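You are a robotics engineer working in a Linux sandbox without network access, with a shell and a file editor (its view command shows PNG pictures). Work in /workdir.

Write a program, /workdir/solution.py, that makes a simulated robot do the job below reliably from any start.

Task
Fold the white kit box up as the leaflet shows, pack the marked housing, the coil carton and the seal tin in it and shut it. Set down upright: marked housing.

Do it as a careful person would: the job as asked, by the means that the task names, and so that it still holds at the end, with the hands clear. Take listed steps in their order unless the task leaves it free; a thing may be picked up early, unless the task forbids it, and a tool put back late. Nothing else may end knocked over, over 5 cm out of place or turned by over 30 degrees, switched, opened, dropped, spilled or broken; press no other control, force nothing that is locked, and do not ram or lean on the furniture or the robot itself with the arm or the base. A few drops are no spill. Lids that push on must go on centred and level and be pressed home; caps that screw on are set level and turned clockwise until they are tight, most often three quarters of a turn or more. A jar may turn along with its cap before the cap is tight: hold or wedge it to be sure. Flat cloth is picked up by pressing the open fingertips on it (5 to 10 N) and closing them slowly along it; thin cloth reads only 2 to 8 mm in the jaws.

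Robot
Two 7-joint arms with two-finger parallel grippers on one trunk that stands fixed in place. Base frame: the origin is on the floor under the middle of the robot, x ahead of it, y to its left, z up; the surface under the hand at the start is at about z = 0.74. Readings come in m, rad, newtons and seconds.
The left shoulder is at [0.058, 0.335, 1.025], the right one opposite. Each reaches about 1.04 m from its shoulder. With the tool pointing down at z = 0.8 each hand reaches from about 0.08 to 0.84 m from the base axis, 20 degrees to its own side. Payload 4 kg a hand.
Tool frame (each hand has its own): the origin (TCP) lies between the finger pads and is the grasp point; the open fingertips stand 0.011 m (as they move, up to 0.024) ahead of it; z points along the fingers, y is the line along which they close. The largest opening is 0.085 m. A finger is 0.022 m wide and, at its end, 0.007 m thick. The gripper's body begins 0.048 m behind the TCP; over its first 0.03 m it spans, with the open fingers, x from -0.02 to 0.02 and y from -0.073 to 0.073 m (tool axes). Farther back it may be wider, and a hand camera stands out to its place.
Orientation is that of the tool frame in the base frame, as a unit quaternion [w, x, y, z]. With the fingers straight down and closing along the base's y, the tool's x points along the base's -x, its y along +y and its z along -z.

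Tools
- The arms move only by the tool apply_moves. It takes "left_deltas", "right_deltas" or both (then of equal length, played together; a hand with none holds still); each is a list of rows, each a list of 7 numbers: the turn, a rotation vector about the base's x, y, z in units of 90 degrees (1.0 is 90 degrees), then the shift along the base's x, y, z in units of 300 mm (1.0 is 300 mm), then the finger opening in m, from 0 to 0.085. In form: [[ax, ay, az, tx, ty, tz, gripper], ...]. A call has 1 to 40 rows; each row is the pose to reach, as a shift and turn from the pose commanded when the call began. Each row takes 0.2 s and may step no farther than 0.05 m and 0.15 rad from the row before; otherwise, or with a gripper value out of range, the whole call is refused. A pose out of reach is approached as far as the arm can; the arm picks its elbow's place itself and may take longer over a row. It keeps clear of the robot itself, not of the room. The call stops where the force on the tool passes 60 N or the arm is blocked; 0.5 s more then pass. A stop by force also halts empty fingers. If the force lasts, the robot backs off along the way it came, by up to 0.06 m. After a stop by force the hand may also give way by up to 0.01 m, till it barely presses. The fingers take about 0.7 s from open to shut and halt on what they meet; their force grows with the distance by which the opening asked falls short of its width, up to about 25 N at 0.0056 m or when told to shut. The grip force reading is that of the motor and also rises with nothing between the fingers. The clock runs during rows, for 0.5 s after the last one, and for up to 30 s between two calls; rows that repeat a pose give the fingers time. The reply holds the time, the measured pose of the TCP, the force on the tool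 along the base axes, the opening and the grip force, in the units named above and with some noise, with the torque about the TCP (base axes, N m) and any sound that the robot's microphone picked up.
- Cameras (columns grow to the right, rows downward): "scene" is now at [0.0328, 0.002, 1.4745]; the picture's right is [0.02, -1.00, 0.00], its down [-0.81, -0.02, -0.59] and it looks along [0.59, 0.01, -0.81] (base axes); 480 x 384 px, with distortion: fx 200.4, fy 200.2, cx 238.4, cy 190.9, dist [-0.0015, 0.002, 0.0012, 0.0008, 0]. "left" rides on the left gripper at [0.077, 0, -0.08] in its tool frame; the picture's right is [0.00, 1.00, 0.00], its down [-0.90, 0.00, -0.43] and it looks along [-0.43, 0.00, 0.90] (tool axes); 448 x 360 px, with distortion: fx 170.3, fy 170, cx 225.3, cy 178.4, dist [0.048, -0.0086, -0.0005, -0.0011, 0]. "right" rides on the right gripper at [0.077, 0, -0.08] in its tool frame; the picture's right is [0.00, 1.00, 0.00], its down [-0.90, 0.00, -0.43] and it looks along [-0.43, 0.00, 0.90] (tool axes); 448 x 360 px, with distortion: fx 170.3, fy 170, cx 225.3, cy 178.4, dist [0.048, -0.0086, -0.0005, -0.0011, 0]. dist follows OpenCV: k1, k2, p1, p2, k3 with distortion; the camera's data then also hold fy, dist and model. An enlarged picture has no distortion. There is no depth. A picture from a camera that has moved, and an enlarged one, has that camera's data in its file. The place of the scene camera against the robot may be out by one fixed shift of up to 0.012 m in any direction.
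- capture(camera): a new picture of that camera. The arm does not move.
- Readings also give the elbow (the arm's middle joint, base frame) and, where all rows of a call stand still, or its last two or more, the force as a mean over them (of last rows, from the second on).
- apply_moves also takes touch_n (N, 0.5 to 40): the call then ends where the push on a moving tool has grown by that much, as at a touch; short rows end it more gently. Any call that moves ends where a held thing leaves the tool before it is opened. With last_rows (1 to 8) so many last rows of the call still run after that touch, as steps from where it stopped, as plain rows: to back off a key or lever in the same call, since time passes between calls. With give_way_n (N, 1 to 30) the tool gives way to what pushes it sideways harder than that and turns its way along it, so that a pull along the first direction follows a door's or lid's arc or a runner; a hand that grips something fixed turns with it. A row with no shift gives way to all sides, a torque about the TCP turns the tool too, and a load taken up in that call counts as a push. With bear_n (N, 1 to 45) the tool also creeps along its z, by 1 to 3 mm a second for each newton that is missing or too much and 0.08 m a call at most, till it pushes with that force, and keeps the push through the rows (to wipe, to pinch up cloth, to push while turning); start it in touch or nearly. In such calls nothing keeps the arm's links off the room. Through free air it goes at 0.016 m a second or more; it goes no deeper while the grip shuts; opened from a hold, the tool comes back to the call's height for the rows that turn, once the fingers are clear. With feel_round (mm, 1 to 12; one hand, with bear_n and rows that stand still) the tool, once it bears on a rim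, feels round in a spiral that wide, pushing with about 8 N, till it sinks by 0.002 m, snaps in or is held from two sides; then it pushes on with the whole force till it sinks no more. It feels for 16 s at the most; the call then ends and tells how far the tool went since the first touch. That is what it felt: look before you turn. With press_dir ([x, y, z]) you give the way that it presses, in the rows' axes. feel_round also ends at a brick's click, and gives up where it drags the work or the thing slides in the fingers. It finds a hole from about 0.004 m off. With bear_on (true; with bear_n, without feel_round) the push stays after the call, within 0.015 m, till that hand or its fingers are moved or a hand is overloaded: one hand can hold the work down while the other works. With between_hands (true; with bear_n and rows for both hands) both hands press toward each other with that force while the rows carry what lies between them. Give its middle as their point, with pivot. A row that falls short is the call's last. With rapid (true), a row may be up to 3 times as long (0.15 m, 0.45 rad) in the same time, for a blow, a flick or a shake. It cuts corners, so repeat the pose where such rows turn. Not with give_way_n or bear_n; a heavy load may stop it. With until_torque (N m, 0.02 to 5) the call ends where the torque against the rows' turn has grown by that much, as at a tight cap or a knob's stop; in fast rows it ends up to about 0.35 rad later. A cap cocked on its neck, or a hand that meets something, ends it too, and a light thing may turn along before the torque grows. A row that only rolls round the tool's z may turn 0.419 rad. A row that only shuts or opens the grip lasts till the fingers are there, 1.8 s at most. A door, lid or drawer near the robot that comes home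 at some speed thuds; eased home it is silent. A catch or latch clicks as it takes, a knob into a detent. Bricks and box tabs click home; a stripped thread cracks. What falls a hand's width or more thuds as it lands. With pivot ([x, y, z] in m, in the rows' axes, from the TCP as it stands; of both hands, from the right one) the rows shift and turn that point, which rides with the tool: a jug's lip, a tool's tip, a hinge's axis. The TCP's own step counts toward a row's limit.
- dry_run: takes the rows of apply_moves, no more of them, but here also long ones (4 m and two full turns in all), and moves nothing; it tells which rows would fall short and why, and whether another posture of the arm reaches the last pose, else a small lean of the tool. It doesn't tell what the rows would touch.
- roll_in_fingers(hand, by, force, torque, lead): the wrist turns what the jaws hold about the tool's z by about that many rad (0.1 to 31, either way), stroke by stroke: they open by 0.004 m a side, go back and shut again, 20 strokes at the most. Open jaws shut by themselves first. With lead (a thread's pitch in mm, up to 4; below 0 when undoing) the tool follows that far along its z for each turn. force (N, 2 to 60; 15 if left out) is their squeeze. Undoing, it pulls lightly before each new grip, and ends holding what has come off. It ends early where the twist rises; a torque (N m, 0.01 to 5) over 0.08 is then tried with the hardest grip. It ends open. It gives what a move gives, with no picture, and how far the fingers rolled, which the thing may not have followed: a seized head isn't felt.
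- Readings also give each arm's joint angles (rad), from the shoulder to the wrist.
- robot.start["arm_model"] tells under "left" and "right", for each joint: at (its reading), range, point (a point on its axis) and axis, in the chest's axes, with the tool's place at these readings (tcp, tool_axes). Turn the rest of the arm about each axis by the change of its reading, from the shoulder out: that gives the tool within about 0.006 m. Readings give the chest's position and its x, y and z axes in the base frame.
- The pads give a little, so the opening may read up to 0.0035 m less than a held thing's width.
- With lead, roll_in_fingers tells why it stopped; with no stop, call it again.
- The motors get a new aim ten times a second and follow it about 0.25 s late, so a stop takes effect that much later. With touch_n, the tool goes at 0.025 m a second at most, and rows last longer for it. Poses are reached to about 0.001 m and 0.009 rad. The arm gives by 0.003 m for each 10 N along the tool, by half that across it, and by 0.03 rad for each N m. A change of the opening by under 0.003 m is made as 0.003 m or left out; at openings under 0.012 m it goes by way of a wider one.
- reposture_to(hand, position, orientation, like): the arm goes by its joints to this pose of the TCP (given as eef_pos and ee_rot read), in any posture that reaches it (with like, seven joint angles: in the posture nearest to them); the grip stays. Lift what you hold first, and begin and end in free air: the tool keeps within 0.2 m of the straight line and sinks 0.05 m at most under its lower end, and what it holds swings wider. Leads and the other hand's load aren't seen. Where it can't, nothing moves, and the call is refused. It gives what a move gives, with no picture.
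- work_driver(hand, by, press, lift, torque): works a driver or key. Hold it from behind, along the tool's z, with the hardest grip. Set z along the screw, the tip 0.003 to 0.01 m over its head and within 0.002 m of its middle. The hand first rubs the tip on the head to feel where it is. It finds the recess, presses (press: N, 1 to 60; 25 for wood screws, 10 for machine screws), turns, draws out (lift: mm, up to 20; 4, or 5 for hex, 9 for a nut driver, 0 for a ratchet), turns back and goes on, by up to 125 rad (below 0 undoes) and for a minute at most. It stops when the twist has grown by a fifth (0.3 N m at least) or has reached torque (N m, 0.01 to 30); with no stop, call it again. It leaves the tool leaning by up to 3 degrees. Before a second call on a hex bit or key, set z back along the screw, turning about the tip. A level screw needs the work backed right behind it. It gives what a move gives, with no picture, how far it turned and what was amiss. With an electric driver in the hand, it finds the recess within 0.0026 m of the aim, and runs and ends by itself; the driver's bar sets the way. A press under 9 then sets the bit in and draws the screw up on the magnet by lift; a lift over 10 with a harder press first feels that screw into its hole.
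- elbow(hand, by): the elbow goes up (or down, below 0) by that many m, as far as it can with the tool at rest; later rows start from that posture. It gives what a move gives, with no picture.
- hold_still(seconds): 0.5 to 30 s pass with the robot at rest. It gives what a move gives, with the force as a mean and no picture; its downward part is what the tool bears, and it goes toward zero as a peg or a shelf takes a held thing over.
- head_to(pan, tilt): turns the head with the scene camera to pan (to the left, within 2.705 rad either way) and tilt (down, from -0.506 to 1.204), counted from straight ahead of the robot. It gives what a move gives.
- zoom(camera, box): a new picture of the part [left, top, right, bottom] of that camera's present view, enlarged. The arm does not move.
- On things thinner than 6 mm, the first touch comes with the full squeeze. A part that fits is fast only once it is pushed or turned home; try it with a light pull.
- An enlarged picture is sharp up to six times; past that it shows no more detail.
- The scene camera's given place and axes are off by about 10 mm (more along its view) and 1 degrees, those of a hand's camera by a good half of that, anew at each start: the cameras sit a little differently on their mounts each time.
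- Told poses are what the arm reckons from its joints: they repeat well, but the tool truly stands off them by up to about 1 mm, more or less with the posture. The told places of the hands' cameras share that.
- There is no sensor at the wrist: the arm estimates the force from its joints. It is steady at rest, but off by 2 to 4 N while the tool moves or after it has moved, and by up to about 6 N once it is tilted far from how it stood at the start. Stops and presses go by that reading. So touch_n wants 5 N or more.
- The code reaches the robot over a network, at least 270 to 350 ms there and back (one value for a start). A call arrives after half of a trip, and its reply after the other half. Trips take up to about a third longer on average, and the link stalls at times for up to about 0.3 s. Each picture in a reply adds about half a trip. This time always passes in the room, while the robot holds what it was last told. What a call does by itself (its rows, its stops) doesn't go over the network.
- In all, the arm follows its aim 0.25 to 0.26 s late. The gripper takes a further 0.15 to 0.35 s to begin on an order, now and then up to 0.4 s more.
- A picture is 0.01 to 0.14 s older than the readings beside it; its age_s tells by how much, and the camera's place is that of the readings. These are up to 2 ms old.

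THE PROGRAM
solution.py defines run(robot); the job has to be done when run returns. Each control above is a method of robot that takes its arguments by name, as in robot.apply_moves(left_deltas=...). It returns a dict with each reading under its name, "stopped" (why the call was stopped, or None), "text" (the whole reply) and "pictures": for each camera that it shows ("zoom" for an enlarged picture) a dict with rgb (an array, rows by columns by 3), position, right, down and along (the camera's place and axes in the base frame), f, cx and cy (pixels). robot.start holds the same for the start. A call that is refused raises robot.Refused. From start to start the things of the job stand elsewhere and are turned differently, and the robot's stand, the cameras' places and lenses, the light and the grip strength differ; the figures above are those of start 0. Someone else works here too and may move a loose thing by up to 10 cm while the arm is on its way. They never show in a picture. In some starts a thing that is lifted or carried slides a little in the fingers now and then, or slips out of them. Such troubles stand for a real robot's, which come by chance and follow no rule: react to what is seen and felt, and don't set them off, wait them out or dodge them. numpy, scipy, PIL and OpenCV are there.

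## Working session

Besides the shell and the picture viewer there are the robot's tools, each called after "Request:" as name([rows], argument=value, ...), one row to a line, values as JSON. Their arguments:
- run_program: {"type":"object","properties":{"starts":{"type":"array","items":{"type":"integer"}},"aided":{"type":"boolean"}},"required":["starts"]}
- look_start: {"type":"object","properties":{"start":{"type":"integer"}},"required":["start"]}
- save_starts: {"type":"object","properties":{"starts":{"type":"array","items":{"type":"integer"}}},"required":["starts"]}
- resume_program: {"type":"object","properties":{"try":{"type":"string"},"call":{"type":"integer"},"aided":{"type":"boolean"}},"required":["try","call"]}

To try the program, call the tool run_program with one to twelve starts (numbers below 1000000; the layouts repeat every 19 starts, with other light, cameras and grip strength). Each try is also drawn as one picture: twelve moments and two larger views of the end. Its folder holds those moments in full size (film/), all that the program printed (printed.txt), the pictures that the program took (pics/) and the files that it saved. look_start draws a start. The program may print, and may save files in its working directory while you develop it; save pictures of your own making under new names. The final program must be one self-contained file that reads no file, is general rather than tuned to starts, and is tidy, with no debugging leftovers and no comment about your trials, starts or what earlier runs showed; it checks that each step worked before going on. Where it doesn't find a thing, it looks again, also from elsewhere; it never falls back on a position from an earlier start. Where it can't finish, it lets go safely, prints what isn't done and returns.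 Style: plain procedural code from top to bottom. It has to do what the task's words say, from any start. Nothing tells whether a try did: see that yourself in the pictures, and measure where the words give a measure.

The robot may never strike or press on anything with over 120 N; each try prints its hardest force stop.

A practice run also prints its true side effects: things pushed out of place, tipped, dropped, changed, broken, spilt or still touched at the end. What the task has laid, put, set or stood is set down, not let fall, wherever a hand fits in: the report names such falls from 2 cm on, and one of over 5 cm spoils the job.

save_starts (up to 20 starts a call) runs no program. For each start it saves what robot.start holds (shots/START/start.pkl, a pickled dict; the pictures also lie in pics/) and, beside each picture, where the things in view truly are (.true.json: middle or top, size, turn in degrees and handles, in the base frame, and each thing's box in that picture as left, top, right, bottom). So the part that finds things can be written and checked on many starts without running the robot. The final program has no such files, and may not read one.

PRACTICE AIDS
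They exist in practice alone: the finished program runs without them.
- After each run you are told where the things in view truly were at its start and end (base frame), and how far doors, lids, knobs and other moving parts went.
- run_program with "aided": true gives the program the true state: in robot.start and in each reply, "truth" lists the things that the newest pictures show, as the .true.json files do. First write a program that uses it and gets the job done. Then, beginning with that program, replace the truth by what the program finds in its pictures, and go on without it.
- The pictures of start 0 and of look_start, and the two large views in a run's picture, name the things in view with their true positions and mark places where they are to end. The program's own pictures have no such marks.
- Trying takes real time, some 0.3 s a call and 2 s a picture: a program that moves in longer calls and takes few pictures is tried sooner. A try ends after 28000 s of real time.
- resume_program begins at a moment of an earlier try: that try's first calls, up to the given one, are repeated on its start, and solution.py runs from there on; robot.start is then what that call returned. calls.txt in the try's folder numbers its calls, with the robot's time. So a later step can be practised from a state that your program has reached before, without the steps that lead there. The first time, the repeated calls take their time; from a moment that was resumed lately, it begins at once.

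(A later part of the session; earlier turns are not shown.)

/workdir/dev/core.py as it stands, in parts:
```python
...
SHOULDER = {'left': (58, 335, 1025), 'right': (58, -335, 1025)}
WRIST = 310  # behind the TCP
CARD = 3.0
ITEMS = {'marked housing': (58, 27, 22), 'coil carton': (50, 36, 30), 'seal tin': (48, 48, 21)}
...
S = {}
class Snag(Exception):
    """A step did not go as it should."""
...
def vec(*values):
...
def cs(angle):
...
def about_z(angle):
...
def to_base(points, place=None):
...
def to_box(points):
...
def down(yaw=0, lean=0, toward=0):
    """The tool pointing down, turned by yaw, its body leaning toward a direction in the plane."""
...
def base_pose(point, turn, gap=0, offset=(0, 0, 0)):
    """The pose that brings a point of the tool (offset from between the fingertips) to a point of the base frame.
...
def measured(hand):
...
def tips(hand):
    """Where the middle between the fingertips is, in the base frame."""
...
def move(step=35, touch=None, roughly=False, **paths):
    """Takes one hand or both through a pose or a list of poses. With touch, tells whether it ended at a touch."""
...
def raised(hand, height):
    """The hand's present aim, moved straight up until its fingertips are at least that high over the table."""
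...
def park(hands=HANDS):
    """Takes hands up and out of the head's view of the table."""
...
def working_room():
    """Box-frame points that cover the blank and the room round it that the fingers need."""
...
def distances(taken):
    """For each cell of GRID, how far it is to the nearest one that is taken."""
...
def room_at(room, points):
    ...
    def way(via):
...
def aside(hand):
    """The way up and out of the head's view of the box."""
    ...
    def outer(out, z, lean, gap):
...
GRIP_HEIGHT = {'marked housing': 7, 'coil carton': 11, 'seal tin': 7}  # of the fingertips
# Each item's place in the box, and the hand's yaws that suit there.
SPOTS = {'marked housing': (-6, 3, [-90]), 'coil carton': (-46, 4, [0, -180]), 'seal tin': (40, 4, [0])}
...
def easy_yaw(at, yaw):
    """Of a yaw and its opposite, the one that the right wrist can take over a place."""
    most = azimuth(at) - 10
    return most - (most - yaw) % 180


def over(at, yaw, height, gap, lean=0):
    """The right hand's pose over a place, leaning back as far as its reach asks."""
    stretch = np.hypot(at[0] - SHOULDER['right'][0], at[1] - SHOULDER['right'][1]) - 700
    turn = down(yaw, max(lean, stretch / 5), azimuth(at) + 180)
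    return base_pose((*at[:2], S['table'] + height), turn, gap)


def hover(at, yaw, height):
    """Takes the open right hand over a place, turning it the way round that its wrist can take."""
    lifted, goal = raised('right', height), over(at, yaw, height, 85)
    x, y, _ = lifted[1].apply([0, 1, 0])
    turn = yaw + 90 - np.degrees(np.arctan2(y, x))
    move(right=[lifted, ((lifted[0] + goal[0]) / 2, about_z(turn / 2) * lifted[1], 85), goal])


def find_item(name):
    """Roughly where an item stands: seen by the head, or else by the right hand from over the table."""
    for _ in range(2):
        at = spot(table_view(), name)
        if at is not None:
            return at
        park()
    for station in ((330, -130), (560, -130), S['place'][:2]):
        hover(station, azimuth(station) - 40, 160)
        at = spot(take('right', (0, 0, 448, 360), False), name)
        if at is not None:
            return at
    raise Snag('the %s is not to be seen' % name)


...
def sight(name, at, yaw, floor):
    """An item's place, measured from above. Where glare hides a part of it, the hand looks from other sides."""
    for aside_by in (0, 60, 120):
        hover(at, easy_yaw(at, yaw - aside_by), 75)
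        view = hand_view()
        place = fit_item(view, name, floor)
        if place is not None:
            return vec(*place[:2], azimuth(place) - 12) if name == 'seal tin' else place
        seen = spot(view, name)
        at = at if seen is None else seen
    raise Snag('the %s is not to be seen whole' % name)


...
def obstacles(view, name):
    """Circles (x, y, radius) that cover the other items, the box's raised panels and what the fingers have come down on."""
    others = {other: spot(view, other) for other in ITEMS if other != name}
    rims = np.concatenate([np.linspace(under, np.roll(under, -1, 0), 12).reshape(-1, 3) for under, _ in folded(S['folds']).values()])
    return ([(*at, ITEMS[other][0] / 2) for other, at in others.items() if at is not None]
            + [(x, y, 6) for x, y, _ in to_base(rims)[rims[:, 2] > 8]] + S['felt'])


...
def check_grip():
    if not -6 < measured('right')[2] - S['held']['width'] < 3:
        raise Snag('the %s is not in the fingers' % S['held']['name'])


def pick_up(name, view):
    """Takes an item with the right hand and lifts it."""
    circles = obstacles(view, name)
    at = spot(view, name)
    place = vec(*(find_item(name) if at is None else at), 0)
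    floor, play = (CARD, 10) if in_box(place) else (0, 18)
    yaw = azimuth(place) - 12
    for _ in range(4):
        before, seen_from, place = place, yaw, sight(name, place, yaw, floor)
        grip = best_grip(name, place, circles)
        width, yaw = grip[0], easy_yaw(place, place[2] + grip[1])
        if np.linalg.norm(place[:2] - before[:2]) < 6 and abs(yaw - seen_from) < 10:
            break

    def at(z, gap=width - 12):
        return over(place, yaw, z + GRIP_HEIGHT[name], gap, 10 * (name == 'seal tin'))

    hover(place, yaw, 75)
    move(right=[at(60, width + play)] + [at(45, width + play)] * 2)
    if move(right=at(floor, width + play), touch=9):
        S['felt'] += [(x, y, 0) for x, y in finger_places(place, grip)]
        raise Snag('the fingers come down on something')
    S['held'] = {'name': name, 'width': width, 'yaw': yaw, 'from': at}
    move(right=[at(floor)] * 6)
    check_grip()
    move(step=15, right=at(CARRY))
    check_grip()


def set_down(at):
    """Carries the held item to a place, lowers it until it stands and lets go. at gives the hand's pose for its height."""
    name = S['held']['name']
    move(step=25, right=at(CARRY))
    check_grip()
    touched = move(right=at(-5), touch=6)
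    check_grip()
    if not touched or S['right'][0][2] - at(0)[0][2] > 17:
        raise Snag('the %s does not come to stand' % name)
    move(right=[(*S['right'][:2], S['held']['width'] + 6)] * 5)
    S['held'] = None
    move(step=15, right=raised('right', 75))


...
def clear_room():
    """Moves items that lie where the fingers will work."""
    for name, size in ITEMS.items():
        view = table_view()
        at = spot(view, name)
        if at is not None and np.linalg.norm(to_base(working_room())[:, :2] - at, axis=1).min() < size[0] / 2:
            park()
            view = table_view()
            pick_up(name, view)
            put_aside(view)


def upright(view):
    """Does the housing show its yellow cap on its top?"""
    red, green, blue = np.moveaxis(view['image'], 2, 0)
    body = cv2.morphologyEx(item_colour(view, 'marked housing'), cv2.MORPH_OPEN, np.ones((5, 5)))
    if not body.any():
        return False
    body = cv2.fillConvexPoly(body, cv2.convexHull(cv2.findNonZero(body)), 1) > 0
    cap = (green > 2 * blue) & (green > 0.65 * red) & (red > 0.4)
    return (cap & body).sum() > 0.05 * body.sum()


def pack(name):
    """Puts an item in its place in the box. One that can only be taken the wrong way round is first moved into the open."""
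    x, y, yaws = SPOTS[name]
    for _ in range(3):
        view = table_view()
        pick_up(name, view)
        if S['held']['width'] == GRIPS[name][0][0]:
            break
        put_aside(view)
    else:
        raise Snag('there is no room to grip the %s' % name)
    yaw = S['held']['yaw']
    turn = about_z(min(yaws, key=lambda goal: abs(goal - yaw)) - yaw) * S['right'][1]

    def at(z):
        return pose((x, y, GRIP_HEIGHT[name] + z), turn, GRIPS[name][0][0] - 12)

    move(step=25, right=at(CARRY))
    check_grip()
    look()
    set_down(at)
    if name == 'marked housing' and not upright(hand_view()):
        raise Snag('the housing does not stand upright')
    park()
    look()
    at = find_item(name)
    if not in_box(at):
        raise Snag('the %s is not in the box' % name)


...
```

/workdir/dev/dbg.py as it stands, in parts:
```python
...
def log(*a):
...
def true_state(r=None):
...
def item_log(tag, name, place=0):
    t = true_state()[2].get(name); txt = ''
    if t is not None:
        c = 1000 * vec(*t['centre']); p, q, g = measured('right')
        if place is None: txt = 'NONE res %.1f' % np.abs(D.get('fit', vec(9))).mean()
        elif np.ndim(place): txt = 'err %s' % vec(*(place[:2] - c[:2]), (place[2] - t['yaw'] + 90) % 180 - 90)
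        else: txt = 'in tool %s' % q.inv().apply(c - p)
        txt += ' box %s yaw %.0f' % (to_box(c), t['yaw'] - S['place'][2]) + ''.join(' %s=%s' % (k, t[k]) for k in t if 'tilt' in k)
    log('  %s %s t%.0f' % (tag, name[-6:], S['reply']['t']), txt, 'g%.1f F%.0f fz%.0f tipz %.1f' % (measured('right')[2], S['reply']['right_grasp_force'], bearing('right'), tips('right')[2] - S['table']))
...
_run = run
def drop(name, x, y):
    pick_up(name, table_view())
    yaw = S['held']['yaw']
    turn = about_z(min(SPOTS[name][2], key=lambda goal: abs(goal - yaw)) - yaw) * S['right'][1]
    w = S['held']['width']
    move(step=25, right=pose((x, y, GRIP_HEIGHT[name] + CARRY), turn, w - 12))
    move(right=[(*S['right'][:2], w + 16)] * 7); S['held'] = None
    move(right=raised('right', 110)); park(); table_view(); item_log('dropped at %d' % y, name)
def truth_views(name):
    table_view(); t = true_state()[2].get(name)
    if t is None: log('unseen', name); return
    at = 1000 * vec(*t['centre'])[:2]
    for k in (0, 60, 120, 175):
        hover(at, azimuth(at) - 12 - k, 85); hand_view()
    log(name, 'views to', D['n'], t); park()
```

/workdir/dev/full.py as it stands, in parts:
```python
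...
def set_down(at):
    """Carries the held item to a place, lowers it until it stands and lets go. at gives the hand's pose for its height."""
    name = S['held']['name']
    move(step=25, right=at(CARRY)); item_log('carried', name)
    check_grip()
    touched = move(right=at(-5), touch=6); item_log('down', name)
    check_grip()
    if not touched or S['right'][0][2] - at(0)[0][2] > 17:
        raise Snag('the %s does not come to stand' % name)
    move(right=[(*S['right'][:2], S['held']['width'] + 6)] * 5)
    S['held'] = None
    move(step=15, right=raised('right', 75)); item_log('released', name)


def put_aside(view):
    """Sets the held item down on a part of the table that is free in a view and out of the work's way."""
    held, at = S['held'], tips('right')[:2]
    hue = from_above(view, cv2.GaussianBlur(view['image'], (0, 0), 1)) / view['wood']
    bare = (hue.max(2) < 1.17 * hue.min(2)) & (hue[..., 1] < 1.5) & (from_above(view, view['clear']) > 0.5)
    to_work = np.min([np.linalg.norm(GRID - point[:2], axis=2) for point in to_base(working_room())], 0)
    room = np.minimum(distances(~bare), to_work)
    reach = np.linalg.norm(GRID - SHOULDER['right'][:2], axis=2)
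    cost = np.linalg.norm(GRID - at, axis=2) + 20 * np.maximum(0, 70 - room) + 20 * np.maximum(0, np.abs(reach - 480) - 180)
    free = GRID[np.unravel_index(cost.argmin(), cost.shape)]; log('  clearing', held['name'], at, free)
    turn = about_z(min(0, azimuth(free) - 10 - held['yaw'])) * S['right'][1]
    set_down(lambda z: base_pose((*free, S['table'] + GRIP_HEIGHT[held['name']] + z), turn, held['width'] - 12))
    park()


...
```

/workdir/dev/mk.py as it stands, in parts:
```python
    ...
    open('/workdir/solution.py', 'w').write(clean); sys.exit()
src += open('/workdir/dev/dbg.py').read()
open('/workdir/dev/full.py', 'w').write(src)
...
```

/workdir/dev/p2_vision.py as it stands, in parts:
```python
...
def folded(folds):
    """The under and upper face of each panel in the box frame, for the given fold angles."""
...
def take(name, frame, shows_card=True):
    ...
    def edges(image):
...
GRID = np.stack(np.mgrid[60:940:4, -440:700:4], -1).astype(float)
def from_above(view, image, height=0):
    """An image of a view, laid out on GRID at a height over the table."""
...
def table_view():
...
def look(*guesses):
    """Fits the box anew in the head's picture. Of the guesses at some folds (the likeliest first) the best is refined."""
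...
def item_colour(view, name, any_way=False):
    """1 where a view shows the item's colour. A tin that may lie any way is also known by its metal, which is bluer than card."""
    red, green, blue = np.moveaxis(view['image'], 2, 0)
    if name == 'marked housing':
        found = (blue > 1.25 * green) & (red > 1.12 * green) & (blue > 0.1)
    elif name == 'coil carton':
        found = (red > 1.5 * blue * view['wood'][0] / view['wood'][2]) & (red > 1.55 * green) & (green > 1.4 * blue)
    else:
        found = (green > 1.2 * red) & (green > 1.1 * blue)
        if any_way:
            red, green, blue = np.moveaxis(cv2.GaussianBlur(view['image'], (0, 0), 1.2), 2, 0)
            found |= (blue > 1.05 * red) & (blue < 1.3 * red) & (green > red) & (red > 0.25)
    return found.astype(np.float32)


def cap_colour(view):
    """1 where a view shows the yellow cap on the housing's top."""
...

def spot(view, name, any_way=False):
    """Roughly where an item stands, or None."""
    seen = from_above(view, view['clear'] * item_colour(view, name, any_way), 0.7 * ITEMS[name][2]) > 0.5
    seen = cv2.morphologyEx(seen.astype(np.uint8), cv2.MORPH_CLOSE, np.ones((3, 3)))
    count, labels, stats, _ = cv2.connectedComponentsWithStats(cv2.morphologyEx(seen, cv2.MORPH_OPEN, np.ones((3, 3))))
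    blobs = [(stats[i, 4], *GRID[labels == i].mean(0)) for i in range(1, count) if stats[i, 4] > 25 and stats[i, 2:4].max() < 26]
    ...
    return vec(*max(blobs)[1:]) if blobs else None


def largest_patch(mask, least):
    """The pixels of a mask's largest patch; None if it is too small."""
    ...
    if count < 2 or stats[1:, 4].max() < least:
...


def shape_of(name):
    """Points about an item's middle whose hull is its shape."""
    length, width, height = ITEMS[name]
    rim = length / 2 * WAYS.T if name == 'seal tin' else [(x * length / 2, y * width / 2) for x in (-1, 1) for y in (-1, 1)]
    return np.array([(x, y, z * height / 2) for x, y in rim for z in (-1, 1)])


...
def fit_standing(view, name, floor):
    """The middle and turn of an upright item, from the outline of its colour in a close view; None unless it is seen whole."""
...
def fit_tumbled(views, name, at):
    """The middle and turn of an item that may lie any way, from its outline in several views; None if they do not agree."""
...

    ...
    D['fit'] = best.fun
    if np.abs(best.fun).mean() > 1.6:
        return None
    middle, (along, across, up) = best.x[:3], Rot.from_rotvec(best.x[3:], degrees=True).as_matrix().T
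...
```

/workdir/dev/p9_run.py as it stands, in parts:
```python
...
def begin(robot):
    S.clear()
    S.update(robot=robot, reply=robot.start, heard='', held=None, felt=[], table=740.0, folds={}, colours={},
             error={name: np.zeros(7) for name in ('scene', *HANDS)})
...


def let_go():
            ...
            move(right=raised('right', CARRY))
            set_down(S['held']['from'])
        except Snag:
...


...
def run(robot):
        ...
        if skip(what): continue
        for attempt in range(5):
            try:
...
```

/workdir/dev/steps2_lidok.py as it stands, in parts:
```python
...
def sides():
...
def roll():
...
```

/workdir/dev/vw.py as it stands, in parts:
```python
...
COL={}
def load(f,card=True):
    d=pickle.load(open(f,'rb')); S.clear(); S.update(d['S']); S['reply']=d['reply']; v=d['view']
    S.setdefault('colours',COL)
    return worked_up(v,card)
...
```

```bash
cd /workdir; cp dev/p5_pack.py dev/old_p5b.txt
cat > dev/p5_pack.py <<'EOF'


# ---------------------------------------------------------------- packing

# The ways to grip each item, the best first: its width between the fingers, and the line they close along in its own axes.
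GRIPS = {'marked housing': [(28, (0, 1, 0)), (60, (1, 0, 0)), (32, (0, 0, 1))],
         'coil carton': [(50, (1, 0, 0)), (36, (0, 1, 0)), (30, (0, 0, 1))],
         'seal tin': [(48, (*cs(angle), 0)) for angle in (90, 45, 0, 135)] + [(21, (0, 0, 1))]}
GRIP_HEIGHT = {'marked housing': 7, 'coil carton': 11, 'seal tin': 7}  # of the fingertips
# Each item's place in the box, and the hand's yaws that suit there.
SPOTS = {'marked housing': (-6, 3, [-90]), 'coil carton': (-46, 4, [0, -180]), 'seal tin': (40, 4, [0])}
CARRY = 52  # a carried item's height over the table: just clear of the walls
TIPPING_YAW = -70  # at which the hand can lean far over to stand an item up


def heading(way):
    return np.degrees(np.arctan2(way[1], way[0]))


def azimuth(at):
    return heading(vec(*at[:2]) - SHOULDER['right'][:2])


def easy_yaw(at, yaw):
    """Of a yaw and its opposite, the one that the right wrist can take over a place."""
    most = azimuth(at) - 10
    return most - (most - yaw) % 180


def over(at, yaw, height, gap, lean=0):
    """The right hand's pose over a place, leaning back as far as its reach asks."""
    stretch = (np.linalg.norm(vec(*at[:2]) - SHOULDER['right'][:2]) - 700) / 5
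    turn = down(yaw, stretch, azimuth(at) + 180) if stretch > lean else down(yaw, lean, yaw + 180)
    return base_pose((*at[:2], S['table'] + height), turn, gap)


def hover(at, yaw, height):
    """Takes the open right hand over a place, turning it the way round that its wrist can take."""
    lifted, goal = raised('right', height), over(at, yaw, height, 85)
    turn = yaw + 90 - heading(lifted[1].apply([0, 1, 0]))
    move(right=[lifted, ((lifted[0] + goal[0]) / 2, about_z(turn / 2) * lifted[1], 85), goal])


def find_item(name):
    """Roughly where an item stands: seen by the head, or else by the right hand from over the table."""
    for _ in range(2):
        at = spot(table_view(), name)
        if at is not None:
            return at
        park()
    for station in ((330, -130), (560, -130), S['place'][:2]):
        hover(station, azimuth(station) - 40, 160)
        at = spot(take('right', (0, 0, 448, 360), False), name)
        if at is not None:
            return at
    raise Snag('the %s is not to be seen' % name)


def hand_view():
    return take('right', (56, 45, 392, 315), False)


def is_level(turn):
    return turn.apply([0, 0, 1])[2] > cs(12)[0]


def sight(name, at, yaw, floor, upset):
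    """An item's middle and turn, measured from above. Where it may have tumbled or glare hides it, the hand looks from several sides."""
    views, lie = [], None
    for aside_by in (0, 60, 120, 170):
        hover(at, easy_yaw(at, yaw - aside_by), 90 if upset else 75)
        views.append(hand_view())
        lie = lie or fit_standing(views[-1], name, floor); item_log('sight', name, lie)
        if lie and not upset:
            break
        seen = spot(views[-1], name)
        at = at if seen is None else seen
    else:
        lie = fit_tumbled(views, name, at) or lie; item_log('tumbled', name, lie)
    if not lie:
        raise Snag('the %s is not to be seen whole' % name)
    return (lie[0], about_z(azimuth(lie[0]) - 12)) if name == 'seal tin' and is_level(lie[1]) else lie


def in_box(at):
    x, y, _ = to_box((*at[:2], 0))
    return abs(x) < 70 and -44 < y < 48


def obstacles(view, name):
    """Circles (x, y, radius) that cover the other items, the box's raised panels and what the fingers have come down on."""
    others = {other: spot(view, other) for other in ITEMS if other != name}
    rims = np.concatenate([np.linspace(under, np.roll(under, -1, 0), 12).reshape(-1, 3) for under, _ in folded(S['folds']).values()])
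    return ([(*at, ITEMS[other][0] / 2) for other, at in others.items() if at is not None]
            + [(x, y, 6) for x, y, _ in to_base(rims)[rims[:, 2] > 8]] + S['felt'])


def finger_places(middle, width, line):
    return middle[:2] + np.outer((-1, 1), cs(heading(line))) * (width / 2 + 12)


def best_grip(name, middle, turn, circles):
    """The first grip whose line lies level and that leaves room for both fingers, or else the one that comes nearest to it."""
    def merit(grip):
        fingers = finger_places(middle, *grip)
        room = min([13] + [np.linalg.norm(fingers - (x, y), axis=1).min() - radius for x, y, radius in circles])
        return room - 60 * max(0, abs(grip[1][2]) - 0.2)

    return max(((width, turn.apply(line)) for width, line in GRIPS[name]), key=merit)


def check_grip():
    if not -6 < measured('right')[2] - S['held']['width'] < 3:
        raise Snag('the %s is not in the fingers' % S['held']['name'])


def holding(at, turn, height):
    """The right hand's pose that holds the item over a place, with its lowest point so high."""
    points = turn.apply(S['held']['shape'])
    point = vec(*at[:2], S['table'] + height) - (*points.mean(0)[:2], points[:, 2].min())
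    return base_pose(point, turn, S['held']['width'] - 12)


def pick_up(name, view):
    """Takes an item with the right hand and lifts it. From here until it is set down well, it counts as upset."""
    upset = name in S['upset']
    S['upset'].add(name)
    circles, middle = obstacles(view, name), spot(view, name)
    middle = find_item(name) if middle is None else middle
    floor, play = (CARD, 10) if in_box(middle) else (0, 18)
    yaw = azimuth(middle) - 12
    for _ in range(4):
        before, seen_from = middle, yaw
        middle, turn = sight(name, middle, yaw, floor, upset)
        width, line = best_grip(name, middle, turn, circles)
        yaw = easy_yaw(middle, heading(line) - 90)
        if upset or np.linalg.norm(middle[:2] - before[:2]) < 6 and abs(yaw - seen_from) < 10:
            break
    # The hand can lean far only with its camera on top, so a tumbled item's top should point to the camera's side.
    x, y, z = down(yaw).inv().apply(turn.apply([0, 0, 1]))
    slant = heading((abs(y) - z, x))
    if slant < -25 and yaw > -85:
        yaw, slant = yaw - 180, -slant
    points = turn.apply(shape_of(name))
    depth = -points[:, 2].min()
    height = max(floor, middle[2] - depth - S['table']) + max(GRIP_HEIGHT[name], depth - 10)
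    log('  plan', width, 'yaw %.0f slant %.0f height %.0f' % (yaw, slant, height))

    def at(z, gap):
        return over(middle, yaw, height + z, gap, 10 * (name == 'seal tin' and is_level(turn)))

    hover(middle, yaw, max(75, height + 60))
    move(right=[at(57, width + play)] + [at(44, width + play)] * 2)
    if move(right=at(0, width + play), touch=9):
        S['felt'] += [(x, y, 0) for x, y in finger_places(middle, width, line)]
        raise Snag('the fingers come down on something')
    move(right=[at(0, width - 12)] * 6); item_log('grip', name)
    S['held'] = {'name': name, 'width': width, 'yaw': yaw, 'level': is_level(turn), 'slant': slant, 'from': (middle, S['right'][1]),
                 'shape': S['right'][1].inv().apply(points + (0, 0, depth - max(GRIP_HEIGHT[name], depth - 10)))}
    check_grip()
    move(step=15, right=holding(middle, S['right'][1], CARRY)); item_log('lift', name)
    check_grip()


def set_down(at, turn):
    """Carries the held item to a place, lowers it until it stands and lets go."""
    name = S['held']['name']
    move(step=25, right=holding(at, turn, CARRY)); item_log('carried', name)
    check_grip()
    touched = move(right=holding(at, turn, -5), touch=6); item_log('down', name)
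    check_grip()
    if not touched or S['right'][0][2] - holding(at, turn, 0)[0][2] > 17:
        raise Snag('the %s does not come to stand' % name)
    move(right=[(*S['right'][:2], S['held']['width'] + 6)] * 5)
    S['held'] = None
    move(step=15, right=raised('right', 75)); item_log('released', name)


def free_place(view, near, back):
    """A place on the table that is free in a view and out of the work's way, for a hand whose body leans a given way."""
    hue = from_above(view, cv2.GaussianBlur(view['image'], (0, 0), 1)) / view['wood']
    bare = (hue.max(2) < 1.17 * hue.min(2)) & (hue[..., 1] < 1.5) & (from_above(view, view['clear']) > 0.5)
    to_work = np.min([np.linalg.norm(GRID - point[:2], axis=2) for point in to_base(working_room())], 0)
    room = np.minimum(distances(~bare), to_work)
    room = np.minimum(room, room_at(room, GRID + 110 * back))
    reach = np.linalg.norm(GRID + WRIST * back - SHOULDER['right'][:2], axis=2)
    cost = np.linalg.norm(GRID - near, axis=2) + 20 * np.maximum(0, 70 - room) + 20 * np.maximum(0, np.abs(reach - 480) - 180)
    return GRID[np.unravel_index(cost.argmin(), cost.shape)]


def put_aside(view):
    """Sets the held item down in the open. A tumbled one is turned toward upright, so that it settles on its next face."""
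    held = S['held']
    lean = 0 if held['level'] else np.clip(held['slant'], -25, 55)
    free = free_place(view, tips('right')[:2], cs(lean)[1] * vec(*cs(TIPPING_YAW))); log('  clearing', held['name'], free, lean)
    if held['level']:
        set_down(free, about_z(min(0, azimuth(free) - 10 - held['yaw'])) * S['right'][1])
        S['upset'].remove(held['name'])
    else:
        move(right=holding(held['from'][0], about_z((TIPPING_YAW - held['yaw']) / 2) * S['right'][1], CARRY))
        set_down(free, down(TIPPING_YAW, lean, TIPPING_YAW))
    park()


def clear_room():
    """Moves items that lie where the fingers will work."""
    for name, size in ITEMS.items():
        view = table_view()
        at = spot(view, name)
        if at is not None and np.linalg.norm(to_base(working_room())[:, :2] - at, axis=1).min() < size[0] / 2:
            park()
            view = table_view()
            pick_up(name, view)
            put_aside(view)


def upright(view):
    """Does the housing show its yellow cap on its top?"""
    body = cv2.morphologyEx(item_colour(view, 'marked housing'), cv2.MORPH_OPEN, np.ones((5, 5)))
    if not body.any():
        return False
    body = cv2.fillConvexPoly(body, cv2.convexHull(cv2.findNonZero(body)), 1); log('  cap', (cap_colour(view) * body).sum() / body.sum())
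    return (cap_colour(view) * body).sum() > 0.05 * body.sum()


def pack(name):
    """Puts an item in its place in the box. One that has tumbled, or can only be taken the wrong way round, is first put aside."""
    x, y, yaws = SPOTS[name]
    for _ in range(6):
        view = table_view()
        pick_up(name, view)
        if S['held']['level'] and S['held']['width'] == GRIPS[name][0][0]:
            break
        put_aside(view)
    else:
        raise Snag('the %s cannot be gripped the right way' % name)
    yaw = S['held']['yaw']
    turn = about_z(min(yaws, key=lambda goal: abs(goal - yaw)) - yaw) * S['right'][1]
    move(step=25, right=holding(to_base((x, y, 0)), about_z(S['place'][2]) * turn, CARRY))
    check_grip()
    look()
    set_down(to_base((x, y, 0)), about_z(S['place'][2]) * turn)
    if name == 'marked housing' and not upright(hand_view()):
        raise Snag('the housing does not stand upright')
    park()
    look()
    at = find_item(name); log('  packed', to_box((*at, 0))[:2])
    if not in_box(at):
        raise Snag('the %s is not in the box' % name)
EOF
python3 - <<'EOF'
import re
p='/workdir/dev/p2_vision.py'; s=open(p).read()
a=s.index('def spot('); b=s.index('def largest_patch')
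s=s[:a]+'''def spot(view, name):
    """Roughly where an item stands, or None."""
    for any_way in (False, name in S['upset']):
        seen = from_above(view, view['clear'] * item_colour(view, name, any_way), 0.7 * ITEMS[name][2]) > 0.5
        seen = cv2.morphologyEx(seen.astype(np.uint8), cv2.MORPH_CLOSE, np.ones((3, 3)))
        count, labels, stats, _ = cv2.connectedComponentsWithStats(cv2.morphologyEx(seen, cv2.MORPH_OPEN, np.ones((3, 3))))
        blobs = [(stats[i, 4], *GRID[labels == i].mean(0)) for i in range(1, count) if stats[i, 2:4].max() < 26]
        blobs = [(area, x, y) for area, x, y in blobs if area > 25 and x > 170 and y < 480]
        if blobs:
            return vec(*max(blobs)[1:])
    return None


'''+s[b:]
s=s.replace("    if np.abs(best.fun).mean() > 1.6:\n","    if np.abs(best.fun[:-1]).mean() > 1.8:\n")
open(p,'w').write(s)
p='/workdir/dev/p9_run.py'; s=open(p).read()
s=s.replace("held=None, felt=[], table","held=None, upset=set(), felt=[], table").replace("set_down(S['held']['from'])","set_down(*S['held']['from'])").replace("range(5):","range(8):")
open(p,'w').write(s)
p='/workdir/dev/dbg.py'; s=open(p).read()
s=s.replace("""        elif np.ndim(place): txt = 'err %s' % vec(*(place[:2] - c[:2]), (place[2] - t['yaw'] + 90) % 180 - 90)""",
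"""        elif place: txt = 'err %s tilt %.0f res %.1f' % (vec(*(place[0] - c), (heading(place[1].apply([1, 0, 0])) - t['yaw'] + 90) % 180 - 90), np.degrees(np.arccos(min(1, place[1].apply([0, 0, 1])[2]))), np.abs(D['fit']).mean())""")
a=s.index('def drop('); b=s.index('def truth_views')
s=s[:a]+'''def drop(name, x, y, yaw=None):
    pick_up(name, table_view())
    y0 = S['held']['yaw']
    turn = about_z((min(SPOTS[name][2], key=lambda goal: abs(goal - y0)) if yaw is None else yaw) - y0) * S['right'][1]
    w = S['held']['width']
    move(step=25, right=holding(to_base((x, y, 0)), turn, CARRY))
    move(right=[(*S['right'][:2], w + 16)] * 7); S['held'] = None
    move(right=raised('right', 110)); park(); table_view(); item_log('dropped at %d %d' % (x, y), name)
def job_from(what, until=None):
    keep = dict(S); r = S['robot']
    global begin
    begin = lambda robot: None
    D['from'] = what; D['until'] = until; _run(r)
'''+s[b:]
open(p,'w').write(s)
p='/workdir/dev/vw.py'; s=open(p).read()
s=s.replace("S.setdefault('colours',COL)","S.setdefault('colours',COL); S.setdefault('upset',set())")
open(p,'w').write(s)
EOF
python3 dev/mk.py JOB
cat > dev/w18.py <<'EOF'
import sys; sys.path.insert(0,'/workdir/dev')
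from vw import *
import random
# false positives of the tin's metal colour in head views of the packing phase
for d in sorted(glob.glob('/workdir/runs/05[1-3]_*')+glob.glob('/workdir/runs/04[4-7]_*')):
    fs=sorted(glob.glob(d+'/v*.pkl')); out=[]; n=0
    for f in fs[20:] if len(fs)>30 else fs:
        dd=pickle.load(open(f,'rb'))
        if dd['S']['folds'].get('flap',0)<30: continue
        if dd['view']['name']=='scene' and dd['view']['f']>900: continue
        v=load(f,False); T=true_state()[2]; n+=1
        seen = from_above(v, v['clear'] * item_colour(v, 'seal tin', True), 15) > 0.5
        seen = cv2.morphologyEx(seen.astype(np.uint8), cv2.MORPH_CLOSE, np.ones((3, 3)))
        count, labels, stats, _ = cv2.connectedComponentsWithStats(cv2.morphologyEx(seen, cv2.MORPH_OPEN, np.ones((3, 3))))
        c=1000*vec(*T['seal tin']['centre'])[:2] if 'seal tin' in T else vec(0,0)
        for i in range(1,count):
            x,y=GRID[labels==i].mean(0)
            if stats[i,4]>25 and stats[i,2:4].max()<26 and x>170 and y<480 and np.hypot(*(c-(x,y)))>25: out.append((f[-7:-4],v['name'][0],int(stats[i,4]),int(x),int(y)))
    print(d[-11:],n,len(out),out[:5])
EOF
time python3 dev/w18.py
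```

```text
044_start19 0 0 []
044_start20 0 0 []
044_start21 0 0 []
044_start22 0 0 []
044_start23 0 0 []
044_start24 0 0 []
044_start25 0 0 []
044_start26 0 0 []
044_start29 0 0 []
044_start30 0 0 []
044_start31 0 0 []
044_start32 0 0 []
045_start38 0 0 []
045_start39 0 0 []
045_start40 0 0 []
045_start41 0 0 []
045_start43 0 0 []
045_start45 0 0 []
045_start46 0 0 []
045_start47 0 0 []
045_start52 0 0 []
045_start53 0 0 []
045_start54 0 0 []
045_start55 0 0 []Traceback (most recent call last):
  File "/workdir/dev/w18.py", line 8, in <module>
    dd=pickle.load(open(f,'rb'))
EOFError: Ran out of input

real	0m2.237s
user	0m1.074s
sys	0m0.413s
```

```bash
cd /workdir; sed -i "s/        dd=pickle.load(open(f,'rb'))/        if os.path.getsize(f)<100: continue\n        dd=pickle.load(open(f,'rb'))/; s/^import random/import os/" dev/w18.py; time python3 dev/w18.py | grep -v ' 0 0 '; ls runs/051_start59 | head -80 | tr '\n' ' '; df -h /workdir | tail -1; python3 - <<'EOF'
import pickle,glob
s=pickle.load(open(glob.glob('/workdir/shots/*/start.pkl')[0],'rb'))
print([j['range'] for j in s['arm_model']['right']['joints']] if 'joints' in s['arm_model']['right'] else s['arm_model']['right'])
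EOF
```

```text
calls.txt film film.png log.txt pics printed.txt saves.pkl solution.py v001.pkl v002.pkl v003.pkl v004.pkl v005.pkl v006.pkl v007.pkl v008.pkl v009.pkl v010.pkl v011.pkl v012.pkl v013.pkl v014.pkl v015.pkl v016.pkl v017.pkl v018.pkl v019.pkl v020.pkl v021.pkl v022.pkl v023.pkl v024.pkl v025.pkl v026.pkl v027.pkl v028.pkl v029.pkl v030.pkl v031.pkl v032.pkl v033.pkl v034.pkl v035.pkl v036.pkl v037.pkl v038.pkl v039.pkl v040.pkl v041.pkl v042.pkl v043.pkl v044.pkl v045.pkl v046.pkl v047.pkl v048.pkl v049.pkl v050.pkl v051.pkl v052.pkl v053.pkl v054.pkl v055.pkl v056.pkl v057.pkl v058.pkl v059.pkl v060.pkl v061.pkl /dev/vda        252G  3.8G   78G   5% /
{'at': [-0.43267, 0.58329, -1.12644, 1.47568, 0.52814, 1.41215, 2.4302], 'range': [[-3.05433, 3.05433], [-2.19911, 2.19911], [-3.05433, 3.05433], [0.03491, 2.53073], [-3.05433, 3.05433], [-2.04204, 2.04204], [-3.05433, 3.05433]], 'point': [[0.06, -0.33, -0.1284], [0.0577, -0.3349, 0.0], [0.1603, -0.3892, 0.1756], [0.2622, -0.4333, 0.3544], [0.415, -0.2945, 0.3249], [0.4942, -0.2261, 0.3084], [0.4944, -0.2259, 0.1409]], 'axis': [[0.0, 0.0, 1.0], [0.4193, 0.9079, 0.0], [-0.5, 0.2309, -0.8347], [-0.504, 0.7062, 0.4972], [-0.7485, -0.6444, 0.1564], [-0.6525, 0.7578, -0.0006], [-0.0016, -0.0005, 1.0]], 'slides': [False, False, False, False, False, False, False], 'tcp': [0.4946, -0.2258, -0.0011], 'tool_axes': [[-1.0, 0.0006, -0.0016], [0.0006, 1.0, 0.0005], [0.0016, 0.0005, -1.0]]}Traceback (most recent call last):
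  File "/workdir/dev/w18.py", line 9, in <module>
    dd=pickle.load(open(f,'rb'))
EOFError: Ran out of input

real	0m0.789s
user	0m0.857s
sys	0m0.104s
```

```bash
cd /workdir; ls -l runs/051_start59/v0{01,30,58,59,60,61}.pkl; ls runs/051_start59/pics | wc -l; du -sh runs/051_start59; for d in runs/04[4-7]_* runs/051_*; do echo -n "$(ls $d/v*.pkl 2>/dev/null| wc -l) "; done; tail -32 runs/051_start59/log.txt | cut -c1-150
```

```text
-rw-r--r-- 1 agent agent 558178 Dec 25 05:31 runs/051_start59/v001.pkl
-rw-r--r-- 1 agent agent 558698 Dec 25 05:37 runs/051_start59/v030.pkl
-rw-r--r-- 1 agent agent 558793 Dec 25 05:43 runs/051_start59/v058.pkl
-rw-r--r-- 1 agent agent 558712 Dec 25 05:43 runs/051_start59/v059.pkl
-rw-r--r-- 1 agent agent 558740 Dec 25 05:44 runs/051_start59/v060.pkl
-rw-r--r-- 1 agent agent 558636 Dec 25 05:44 runs/051_start59/v061.pkl
130
50M	runs/051_start59
42 33 39 34 32 34 35 32 31 42 32 33 44 52 49 50 65 49 56 40 49 51 49 49 51 53 48 43 44 65 77 67 68 62 67 63 62 62 70 61 70 70 70   look v51 moved 0.6 q0.93 s1.00 err -0.3,-1.0,0.7
  packed [-46.1   4.7]
PACK THE SEAL TIN
  sight al tin t492 err [ -0.7   0.9 -18. ] box [-135.  -354.3    9.7] yaw 62 tilt=0 g85.0 F0 fz-1 tipz 74.5
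  grip al tin t501 in tool [-1.   0.1 17.5] box [-136.1 -353.3   10.7] yaw 61 tilt=0 g47.5 F40 fz-1 tipz 7.9
  lift al tin t502 in tool [-0.5 -0.  17.9] box [-136.  -354.3   62.7] yaw 61 tilt=4 g47.5 F39 fz-1 tipz 60.3
  look v55 moved 0.3 q0.92 s0.76 err -0.7,-1.2,0.4
  carried al tin t508 in tool [-1.1  0.4 17.8] box [40.6  3.6 62.7] yaw 29 tilt=4 g47.5 F40 fz-1 tipz 60.1
  down al tin t511 in tool [-1.3 -0.2 17.5] box [40.6  3.6 14.7] yaw 29 tilt=4 g47.5 F40 fz1 tipz 11.8
  released al tin t515 in tool [ 8.5 -2.2 80.7] box [39.6  3.6 12.7] yaw 29 tilt=0 g53.9 F0 fz-1 tipz 75.0
  look v56 moved 0.3 q0.93 s1.00 err -0.2,-1.0,0.7
  packed [45.6  7.8]
SHUT THE LID
  look v58 moved 0.1 q0.92 s1.00 err -0.7,-1.0,0.3
  look v59 moved 0.1 q0.91 s0.87 err -0.8,-0.6,0.4
  press f0 2 k 1.6 t537 Ls=90 Rs=90 LFe=90 RFe=90 LBe=88 RBe=88 F=91 T=93 I=86 off -0.8,-0.6,0.4 | L -23,242,250 F-1,-0,1 g85 R -0,-60,46 F-6,-5,29 g0
  lid push t546 Ls=90 Rs=90 LFe=90 RFe=90 F=91 T=93 I=86 Fl=66 Lw=101 Rw=101 off -0.1,-0.5,0.4 | L 1,193,21 F0,9,0 g61 R 1,-60,46 F-5,-4,28 g0
  lid arc t549 Ls=90 Rs=90 LFe=90 RFe=90 F=91 T=93 I=86 Lid=24 Fl=69 Lw=101 Rw=101 off -0.1,-0.5,0.4 | L 1,175,84 F0,7,3 g61 R 1,-60,46 F-4,-4,28 g0
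  lid rel t554 Ls=90 Rs=90 LFe=90 RFe=90 LBe=88 RBe=88 F=91 T=93 I=86 Fl=57 off 0.2,-0.3,0.4 | L -1,258,131 F1,-0,-1 g60 R 1,-60,46 F-4,-4,28 g0
  lid under t558 Ls=90 Rs=90 LFe=90 RFe=90 F=91 T=93 I=86 Lid=12 Fl=57 Lw=101 Rw=100 off 0.2,-0.2,0.4 | L 0,214,10 F1,1,-0 g0 R 1,-60,46 F-4,-4,28 g0
  lid up t565 Ls=90 Rs=90 LFe=90 RFe=90 F=91 T=93 I=86 Lid=27 Fl=56 Lw=101 Rw=100 off 0.9,0.0,0.5 | L -0,19,132 F2,2,0 g0 R 2,-60,46 F-3,-3,28 g0
  look v60 moved 2.0 q0.78 s0.72 err -0.9,-0.6,0.5 B=93(?) Lid=25(27) Fl=60(56)
  opened t574 LFe=90 RFe=90 LBe=90 RBe=90 F=91 T=93 I=86 B=91 Lid=30 Lw=101 Rw=100 off -0.9,-0.6,0.3 | L -0,59,75 F0,1,2 g81 R 0,-60,46 F-3,-2,27 g0
  lid 52 t575 LFe=90 RFe=90 LBe=90 RBe=90 F=91 T=93 I=86 B=91 Lid=52 Fl=56 Rw=100 off -0.9,-0.6,0.3 | L -0,33,63 F2,-0,2 g81 R 0,-60,46 F-2,-2,27 g0
  lid low t580 RFe=90 LBe=90 RBe=90 F=89 T=93 I=86 B=91 Lid=63 Fl=56 Lw=101 Rw=100 off -0.5,-2.9,0.3 | L 0,30,56 F-0,1,2 g81 R -0,-96,62 F0,1,0 g0
  flap in t583 LFe=90 RFe=90 LBe=89 RBe=89 F=89 T=93 I=86 B=86 Lid=66 Fl=98 Rw=100 off -0.1,-2.9,0.6 | L 1,32,58 F-1,2,6 g82 R 0,-59,47 F1,-5,-0 g0
  flap down t585 LFe=90 RFe=90 LBe=89 RBe=89 F=89 T=93 I=86 B=86 Lid=81 Fl=108 Rw=100 off -0.1,-2.9,0.6 | L 1,28,47 F1,1,5 g82 R 0,-58,47 F1,-3,0 g0
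  flap left t586 Rs=90 LBe=89 RBe=89 F=89 T=93 I=86 B=86 Lid=82 Fl=92 Lw=101 Rw=100 off -0.5,-3.0,0.3 | L 0,27,46 F2,2,2 g81 R -0,-111,68 F-1,1,-0 g0
  home t588 Rs=90 LBe=89 RBe=89 F=89 T=93 I=86 B=88 Lid=93 Fl=87 Lw=101 Rw=100 off -0.5,-3.3,0.3 | L -1,26,33 F-1,2,0 g80 R -0,-111,68 F-0,1,-0 g0
  look v61 moved 2.2 q0.97 s1.00 err -0.6,-0.7,0.4 B=90(87) Lid=91(93) Fl=89(?)
  shut t606 Ls=90 LBe=89 RBe=89 B=87 Lid=93 Lw=101 Rw=100 off -0.6,-0.7,0.4 | L -25,243,250 F-0,1,-0 g85 R -3,-587,250 F0,2,-1 g85
end t606 cpu 21
```

```bash
cd /workdir; python3 - <<'EOF'
p='dev/w18.py'; s=open(p).read()
s=s.replace("        if os.path.getsize(f)<100: continue\n        dd=pickle.load(open(f,'rb'))","        try: dd=pickle.load(open(f,'rb'))\n        except Exception: continue")
s=s.replace("if dd['S']['folds'].get('flap',0)<30: continue","if 'place' not in dd['S'] or dd['S']['folds'].get('front wall',0)<80: continue")
open(p,'w').write(s)
EOF
time python3 dev/w18.py
```

```text
044_start19 0 0 []
044_start20 0 0 []
044_start21 0 0 []
044_start22 0 0 []
044_start23 0 0 []
044_start24 0 0 []
044_start25 0 0 []
044_start26 0 0 []
044_start29 0 0 []
044_start30 0 0 []
044_start31 0 0 []
044_start32 0 0 []
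045_start38 0 0 []
045_start39 0 0 []
045_start40 0 0 []
045_start41 0 0 []
045_start43 0 0 []
045_start45 0 0 []
045_start46 0 0 []
045_start47 0 0 []
045_start52 0 0 []
045_start53 0 0 []
045_start54 0 0 []
045_start55 0 0 []
046_start39 4 2 [('038', 's', 53, 883, -97), ('048', 's', 36, 883, -30)]
046_start41 3 3 [('050', 's', 46, 216, 376), ('050', 's', 26, 223, -156), ('050', 's', 50, 926, -181)]
046_start47 4 6 [('035', 's', 34, 218, 398), ('035', 's', 43, 909, -190), ('035', 's', 28, 921, -239), ('045', 's', 34, 218, 398), ('045', 's', 40, 906, -189)]
046_start53 3 2 [('040', 's', 70, 277, 351), ('040', 's', 123, 301, 453)]
046_start55 3 4 [('041', 's', 39, 218, 348), ('041', 's', 33, 920, -244), ('041', 's', 48, 924, -179), ('041', 's', 51, 924, 412)]
047_start39 19 4 [('048', 's', 27, 877, -104), ('051', 's', 27, 878, -104), ('053', 's', 27, 877, -104), ('063', 's', 27, 878, -104)]
047_start47 17 45 [('041', 's', 36, 221, -129), ('041', 's', 48, 219, 400), ('041', 's', 36, 926, -405), ('041', 's', 54, 924, -150), ('047', 's', 34, 222, -128)]
047_start53 17 16 [('040', 's', 73, 278, 350), ('040', 's', 128, 302, 454), ('043', 's', 64, 291, 350), ('043', 's', 135, 300, 452), ('045', 's', 65, 276, 350)]
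047_start56 14 13 [('036', 's', 46, 874, -195), ('036', 's', 260, 905, -373), ('036', 's', 105, 887, -266), ('046', 's', 79, 886, -378), ('046', 's', 31, 883, -258)]
047_start59 12 18 [('041', 's', 131, 884, -241), ('041', 's', 57, 876, -120), ('041', 's', 66, 876, 18), ('041', 's', 65, 904, 102), ('047', 's', 60, 876, -90)]
047_start61 16 23 [('040', 's', 35, 218, 342), ('040', 's', 85, 924, -325), ('040', 's', 36, 928, -390), ('044', 's', 35, 218, 342), ('044', 's', 92, 924, -326)]
051_start39 12 8 [('042', 's', 34, 866, -193), ('042', 's', 42, 876, -126), ('049', 's', 42, 876, -98), ('054', 's', 66, 876, -114), ('055', 's', 26, 863, -200)]
051_start47 13 19 [('040', 's', 40, 218, 400), ('040', 's', 29, 903, -193), ('040', 's', 88, 925, -368), ('046', 's', 39, 218, 399), ('046', 's', 34, 225, -125)]
051_start56 13 10 [('040', 's', 125, 887, -372), ('040', 's', 48, 880, -242), ('040', 's', 27, 886, 11), ('046', 's', 40, 873, -204), ('046', 's', 28, 887, -403)]
051_start57 11 10 [('050', 's', 37, 268, 367), ('050', 's', 42, 304, 370), ('051', 'r', 34, 292, 55), ('056', 's', 293, 281, -150), ('056', 's', 83, 282, 369)]
051_start59 12 23 [('040', 's', 35, 861, -190), ('040', 's', 51, 872, -36), ('040', 's', 63, 900, 103), ('046', 's', 43, 861, -192), ('046', 's', 49, 871, -241)]
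051_start60 14 31 [('042', 's', 41, 216, 378), ('042', 's', 28, 927, 355), ('042', 's', 29, 927, 387), ('042', 's', 53, 925, 454), ('042', 's', 68, 930, -196)]
051_start62 13 25 [('048', 's', 31, 264, -243), ('048', 's', 101, 289, 313), ('048', 's', 54, 303, -283), ('048', 's', 58, 311, -219), ('054', 's', 26, 267, -166)]
051_start63 15 18 [('045', 's', 29, 216, 429), ('045', 's', 39, 925, -185), ('051', 's', 29, 216, 429), ('051', 's', 36, 924, -318), ('052', 's', 29, 216, 429)]
052_start59 26 13 [('001', 's', 134, 901, 95), ('001', 's', 35, 916, 29), ('004', 's', 42, 919, 22), ('005', 's', 114, 900, 97), ('005', 's', 97, 915, 15)]
053_start59 26 9 [('001', 's', 113, 890, 88), ('004', 's', 77, 896, 99), ('009', 's', 39, 872, 33), ('009', 's', 101, 893, 95), ('011', 's', 42, 872, -80)]
real	0m11.808s
user	0m10.351s
sys	0m0.701s
```

```bash
cd /workdir; python3 - <<'EOF'
p='/workdir/dev/p2_vision.py'; s=open(p).read()
a=s.index('def spot('); b=s.index('def largest_patch')
s=s[:a]+'''def table_top(view):
    """1 on the cells of GRID that lie well inside the table's edges."""
    image = from_above(view, view['image'])
    wood = cv2.morphologyEx((image[..., 0] > 1.2 * image[..., 2]).astype(np.uint8), cv2.MORPH_OPEN, np.ones((9, 9)))
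    if wood.any():
        cv2.fillConvexPoly(wood, cv2.convexHull(cv2.findNonZero(wood)), 1)
    return cv2.erode(wood, np.ones((9, 9)))


def spot(view, name):
    """Roughly where an item stands, or None."""
    for any_way in (False, name in S['upset']):
        seen = from_above(view, view['clear'] * item_colour(view, name, any_way), 0.7 * ITEMS[name][2])
        seen = (seen * table_top(view) if any_way else seen) > 0.5
        seen = cv2.morphologyEx(seen.astype(np.uint8), cv2.MORPH_CLOSE, np.ones((3, 3)))
        count, labels, stats, _ = cv2.connectedComponentsWithStats(cv2.morphologyEx(seen, cv2.MORPH_OPEN, np.ones((3, 3))))
        blobs = [(stats[i, 4], *GRID[labels == i].mean(0)) for i in range(1, count) if stats[i, 4] > 25 and stats[i, 2:4].max() < 26]
        blobs = [blob for blob in blobs if blob[2] < 480]
        if blobs:
            return vec(*max(blobs)[1:])
    return None


'''+s[b:]
open(p,'w').write(s)
p='dev/w18.py'; s=open(p).read()
s=s.replace("'seal tin', True), 15) > 0.5","'seal tin', True), 15)*table_top(v) > 0.5").replace(" and x>170","").replace("04[4-7]","04[6-7]")
s=s.replace("        for i in range(1,count):","        own=[int(stats[i,4]) for i in range(1,count) if np.hypot(*(c-GRID[labels==i].mean(0)))<25]; owns+=own[:1] or [0]\n        for i in range(1,count):").replace("out=[]; n=0","out=[]; n=0; owns=[]").replace("out[:5])","out[:4],owns[:6])")
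open(p,'w').write(s)
EOF
python3 dev/mk.py JOB; time python3 dev/w18.py
```

```text
046_start39 4 0 [] [96, 96, 0, 0]
046_start41 3 0 [] [96, 0, 38]
046_start47 4 0 [] [96, 100, 0, 0]
046_start53 3 0 [] [98, 0, 0]
046_start55 3 0 [] [100, 0, 0]
047_start39 19 0 [] [89, 0, 0, 90, 90, 0]
047_start47 17 0 [] [96, 0, 0, 0, 96, 97]
047_start53 17 0 [] [97, 0, 0, 101, 101, 0]
047_start56 14 0 [] [99, 98, 0, 0, 0, 100]
047_start59 12 0 [] [98, 0, 0, 0, 98, 98]
047_start61 16 0 [] [97, 0, 0, 97, 97, 0]
051_start39 12 0 [] [95, 0, 0, 0, 97, 97]
051_start47 13 0 [] [95, 0, 0, 0, 95, 95]
051_start56 13 0 [] [101, 0, 0, 0, 100, 101]
051_start57 11 0 [] [105, 0, 0, 0, 104, 105]
051_start59 12 0 [] [98, 0, 0, 0, 99, 99]
051_start60 14 1 [('065', 's', 35, 477, 178)] [101, 15, 74, 0, 100, 99]
051_start62 13 0 [] [101, 34, 109, 0, 98, 98]
051_start63 15 0 [] [102, 0, 0, 0, 101, 105]
052_start59 26 0 [] [98, 0, 0, 97, 97, 0]
053_start59 26 0 [] [97, 0, 0, 99, 97, 0]
real	0m12.359s
user	0m12.053s
sys	0m0.400s
```

```bash
cd /workdir; cat > dev/dropx.sh <<'EOF'
python3 /workdir/dev/mk.py "
for name, x, d in zip(ITEMS, (0, -50, 48), ($1, $2, $3)): drop(name, x, -58 + d)
job_from('pack the marked housing')
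" 51:59 'pack the marked housing'
EOF
sh dev/dropx.sh -15 -15 -15
```

```text
/workdir/runs/051_start59 412.6 call ['178']
```

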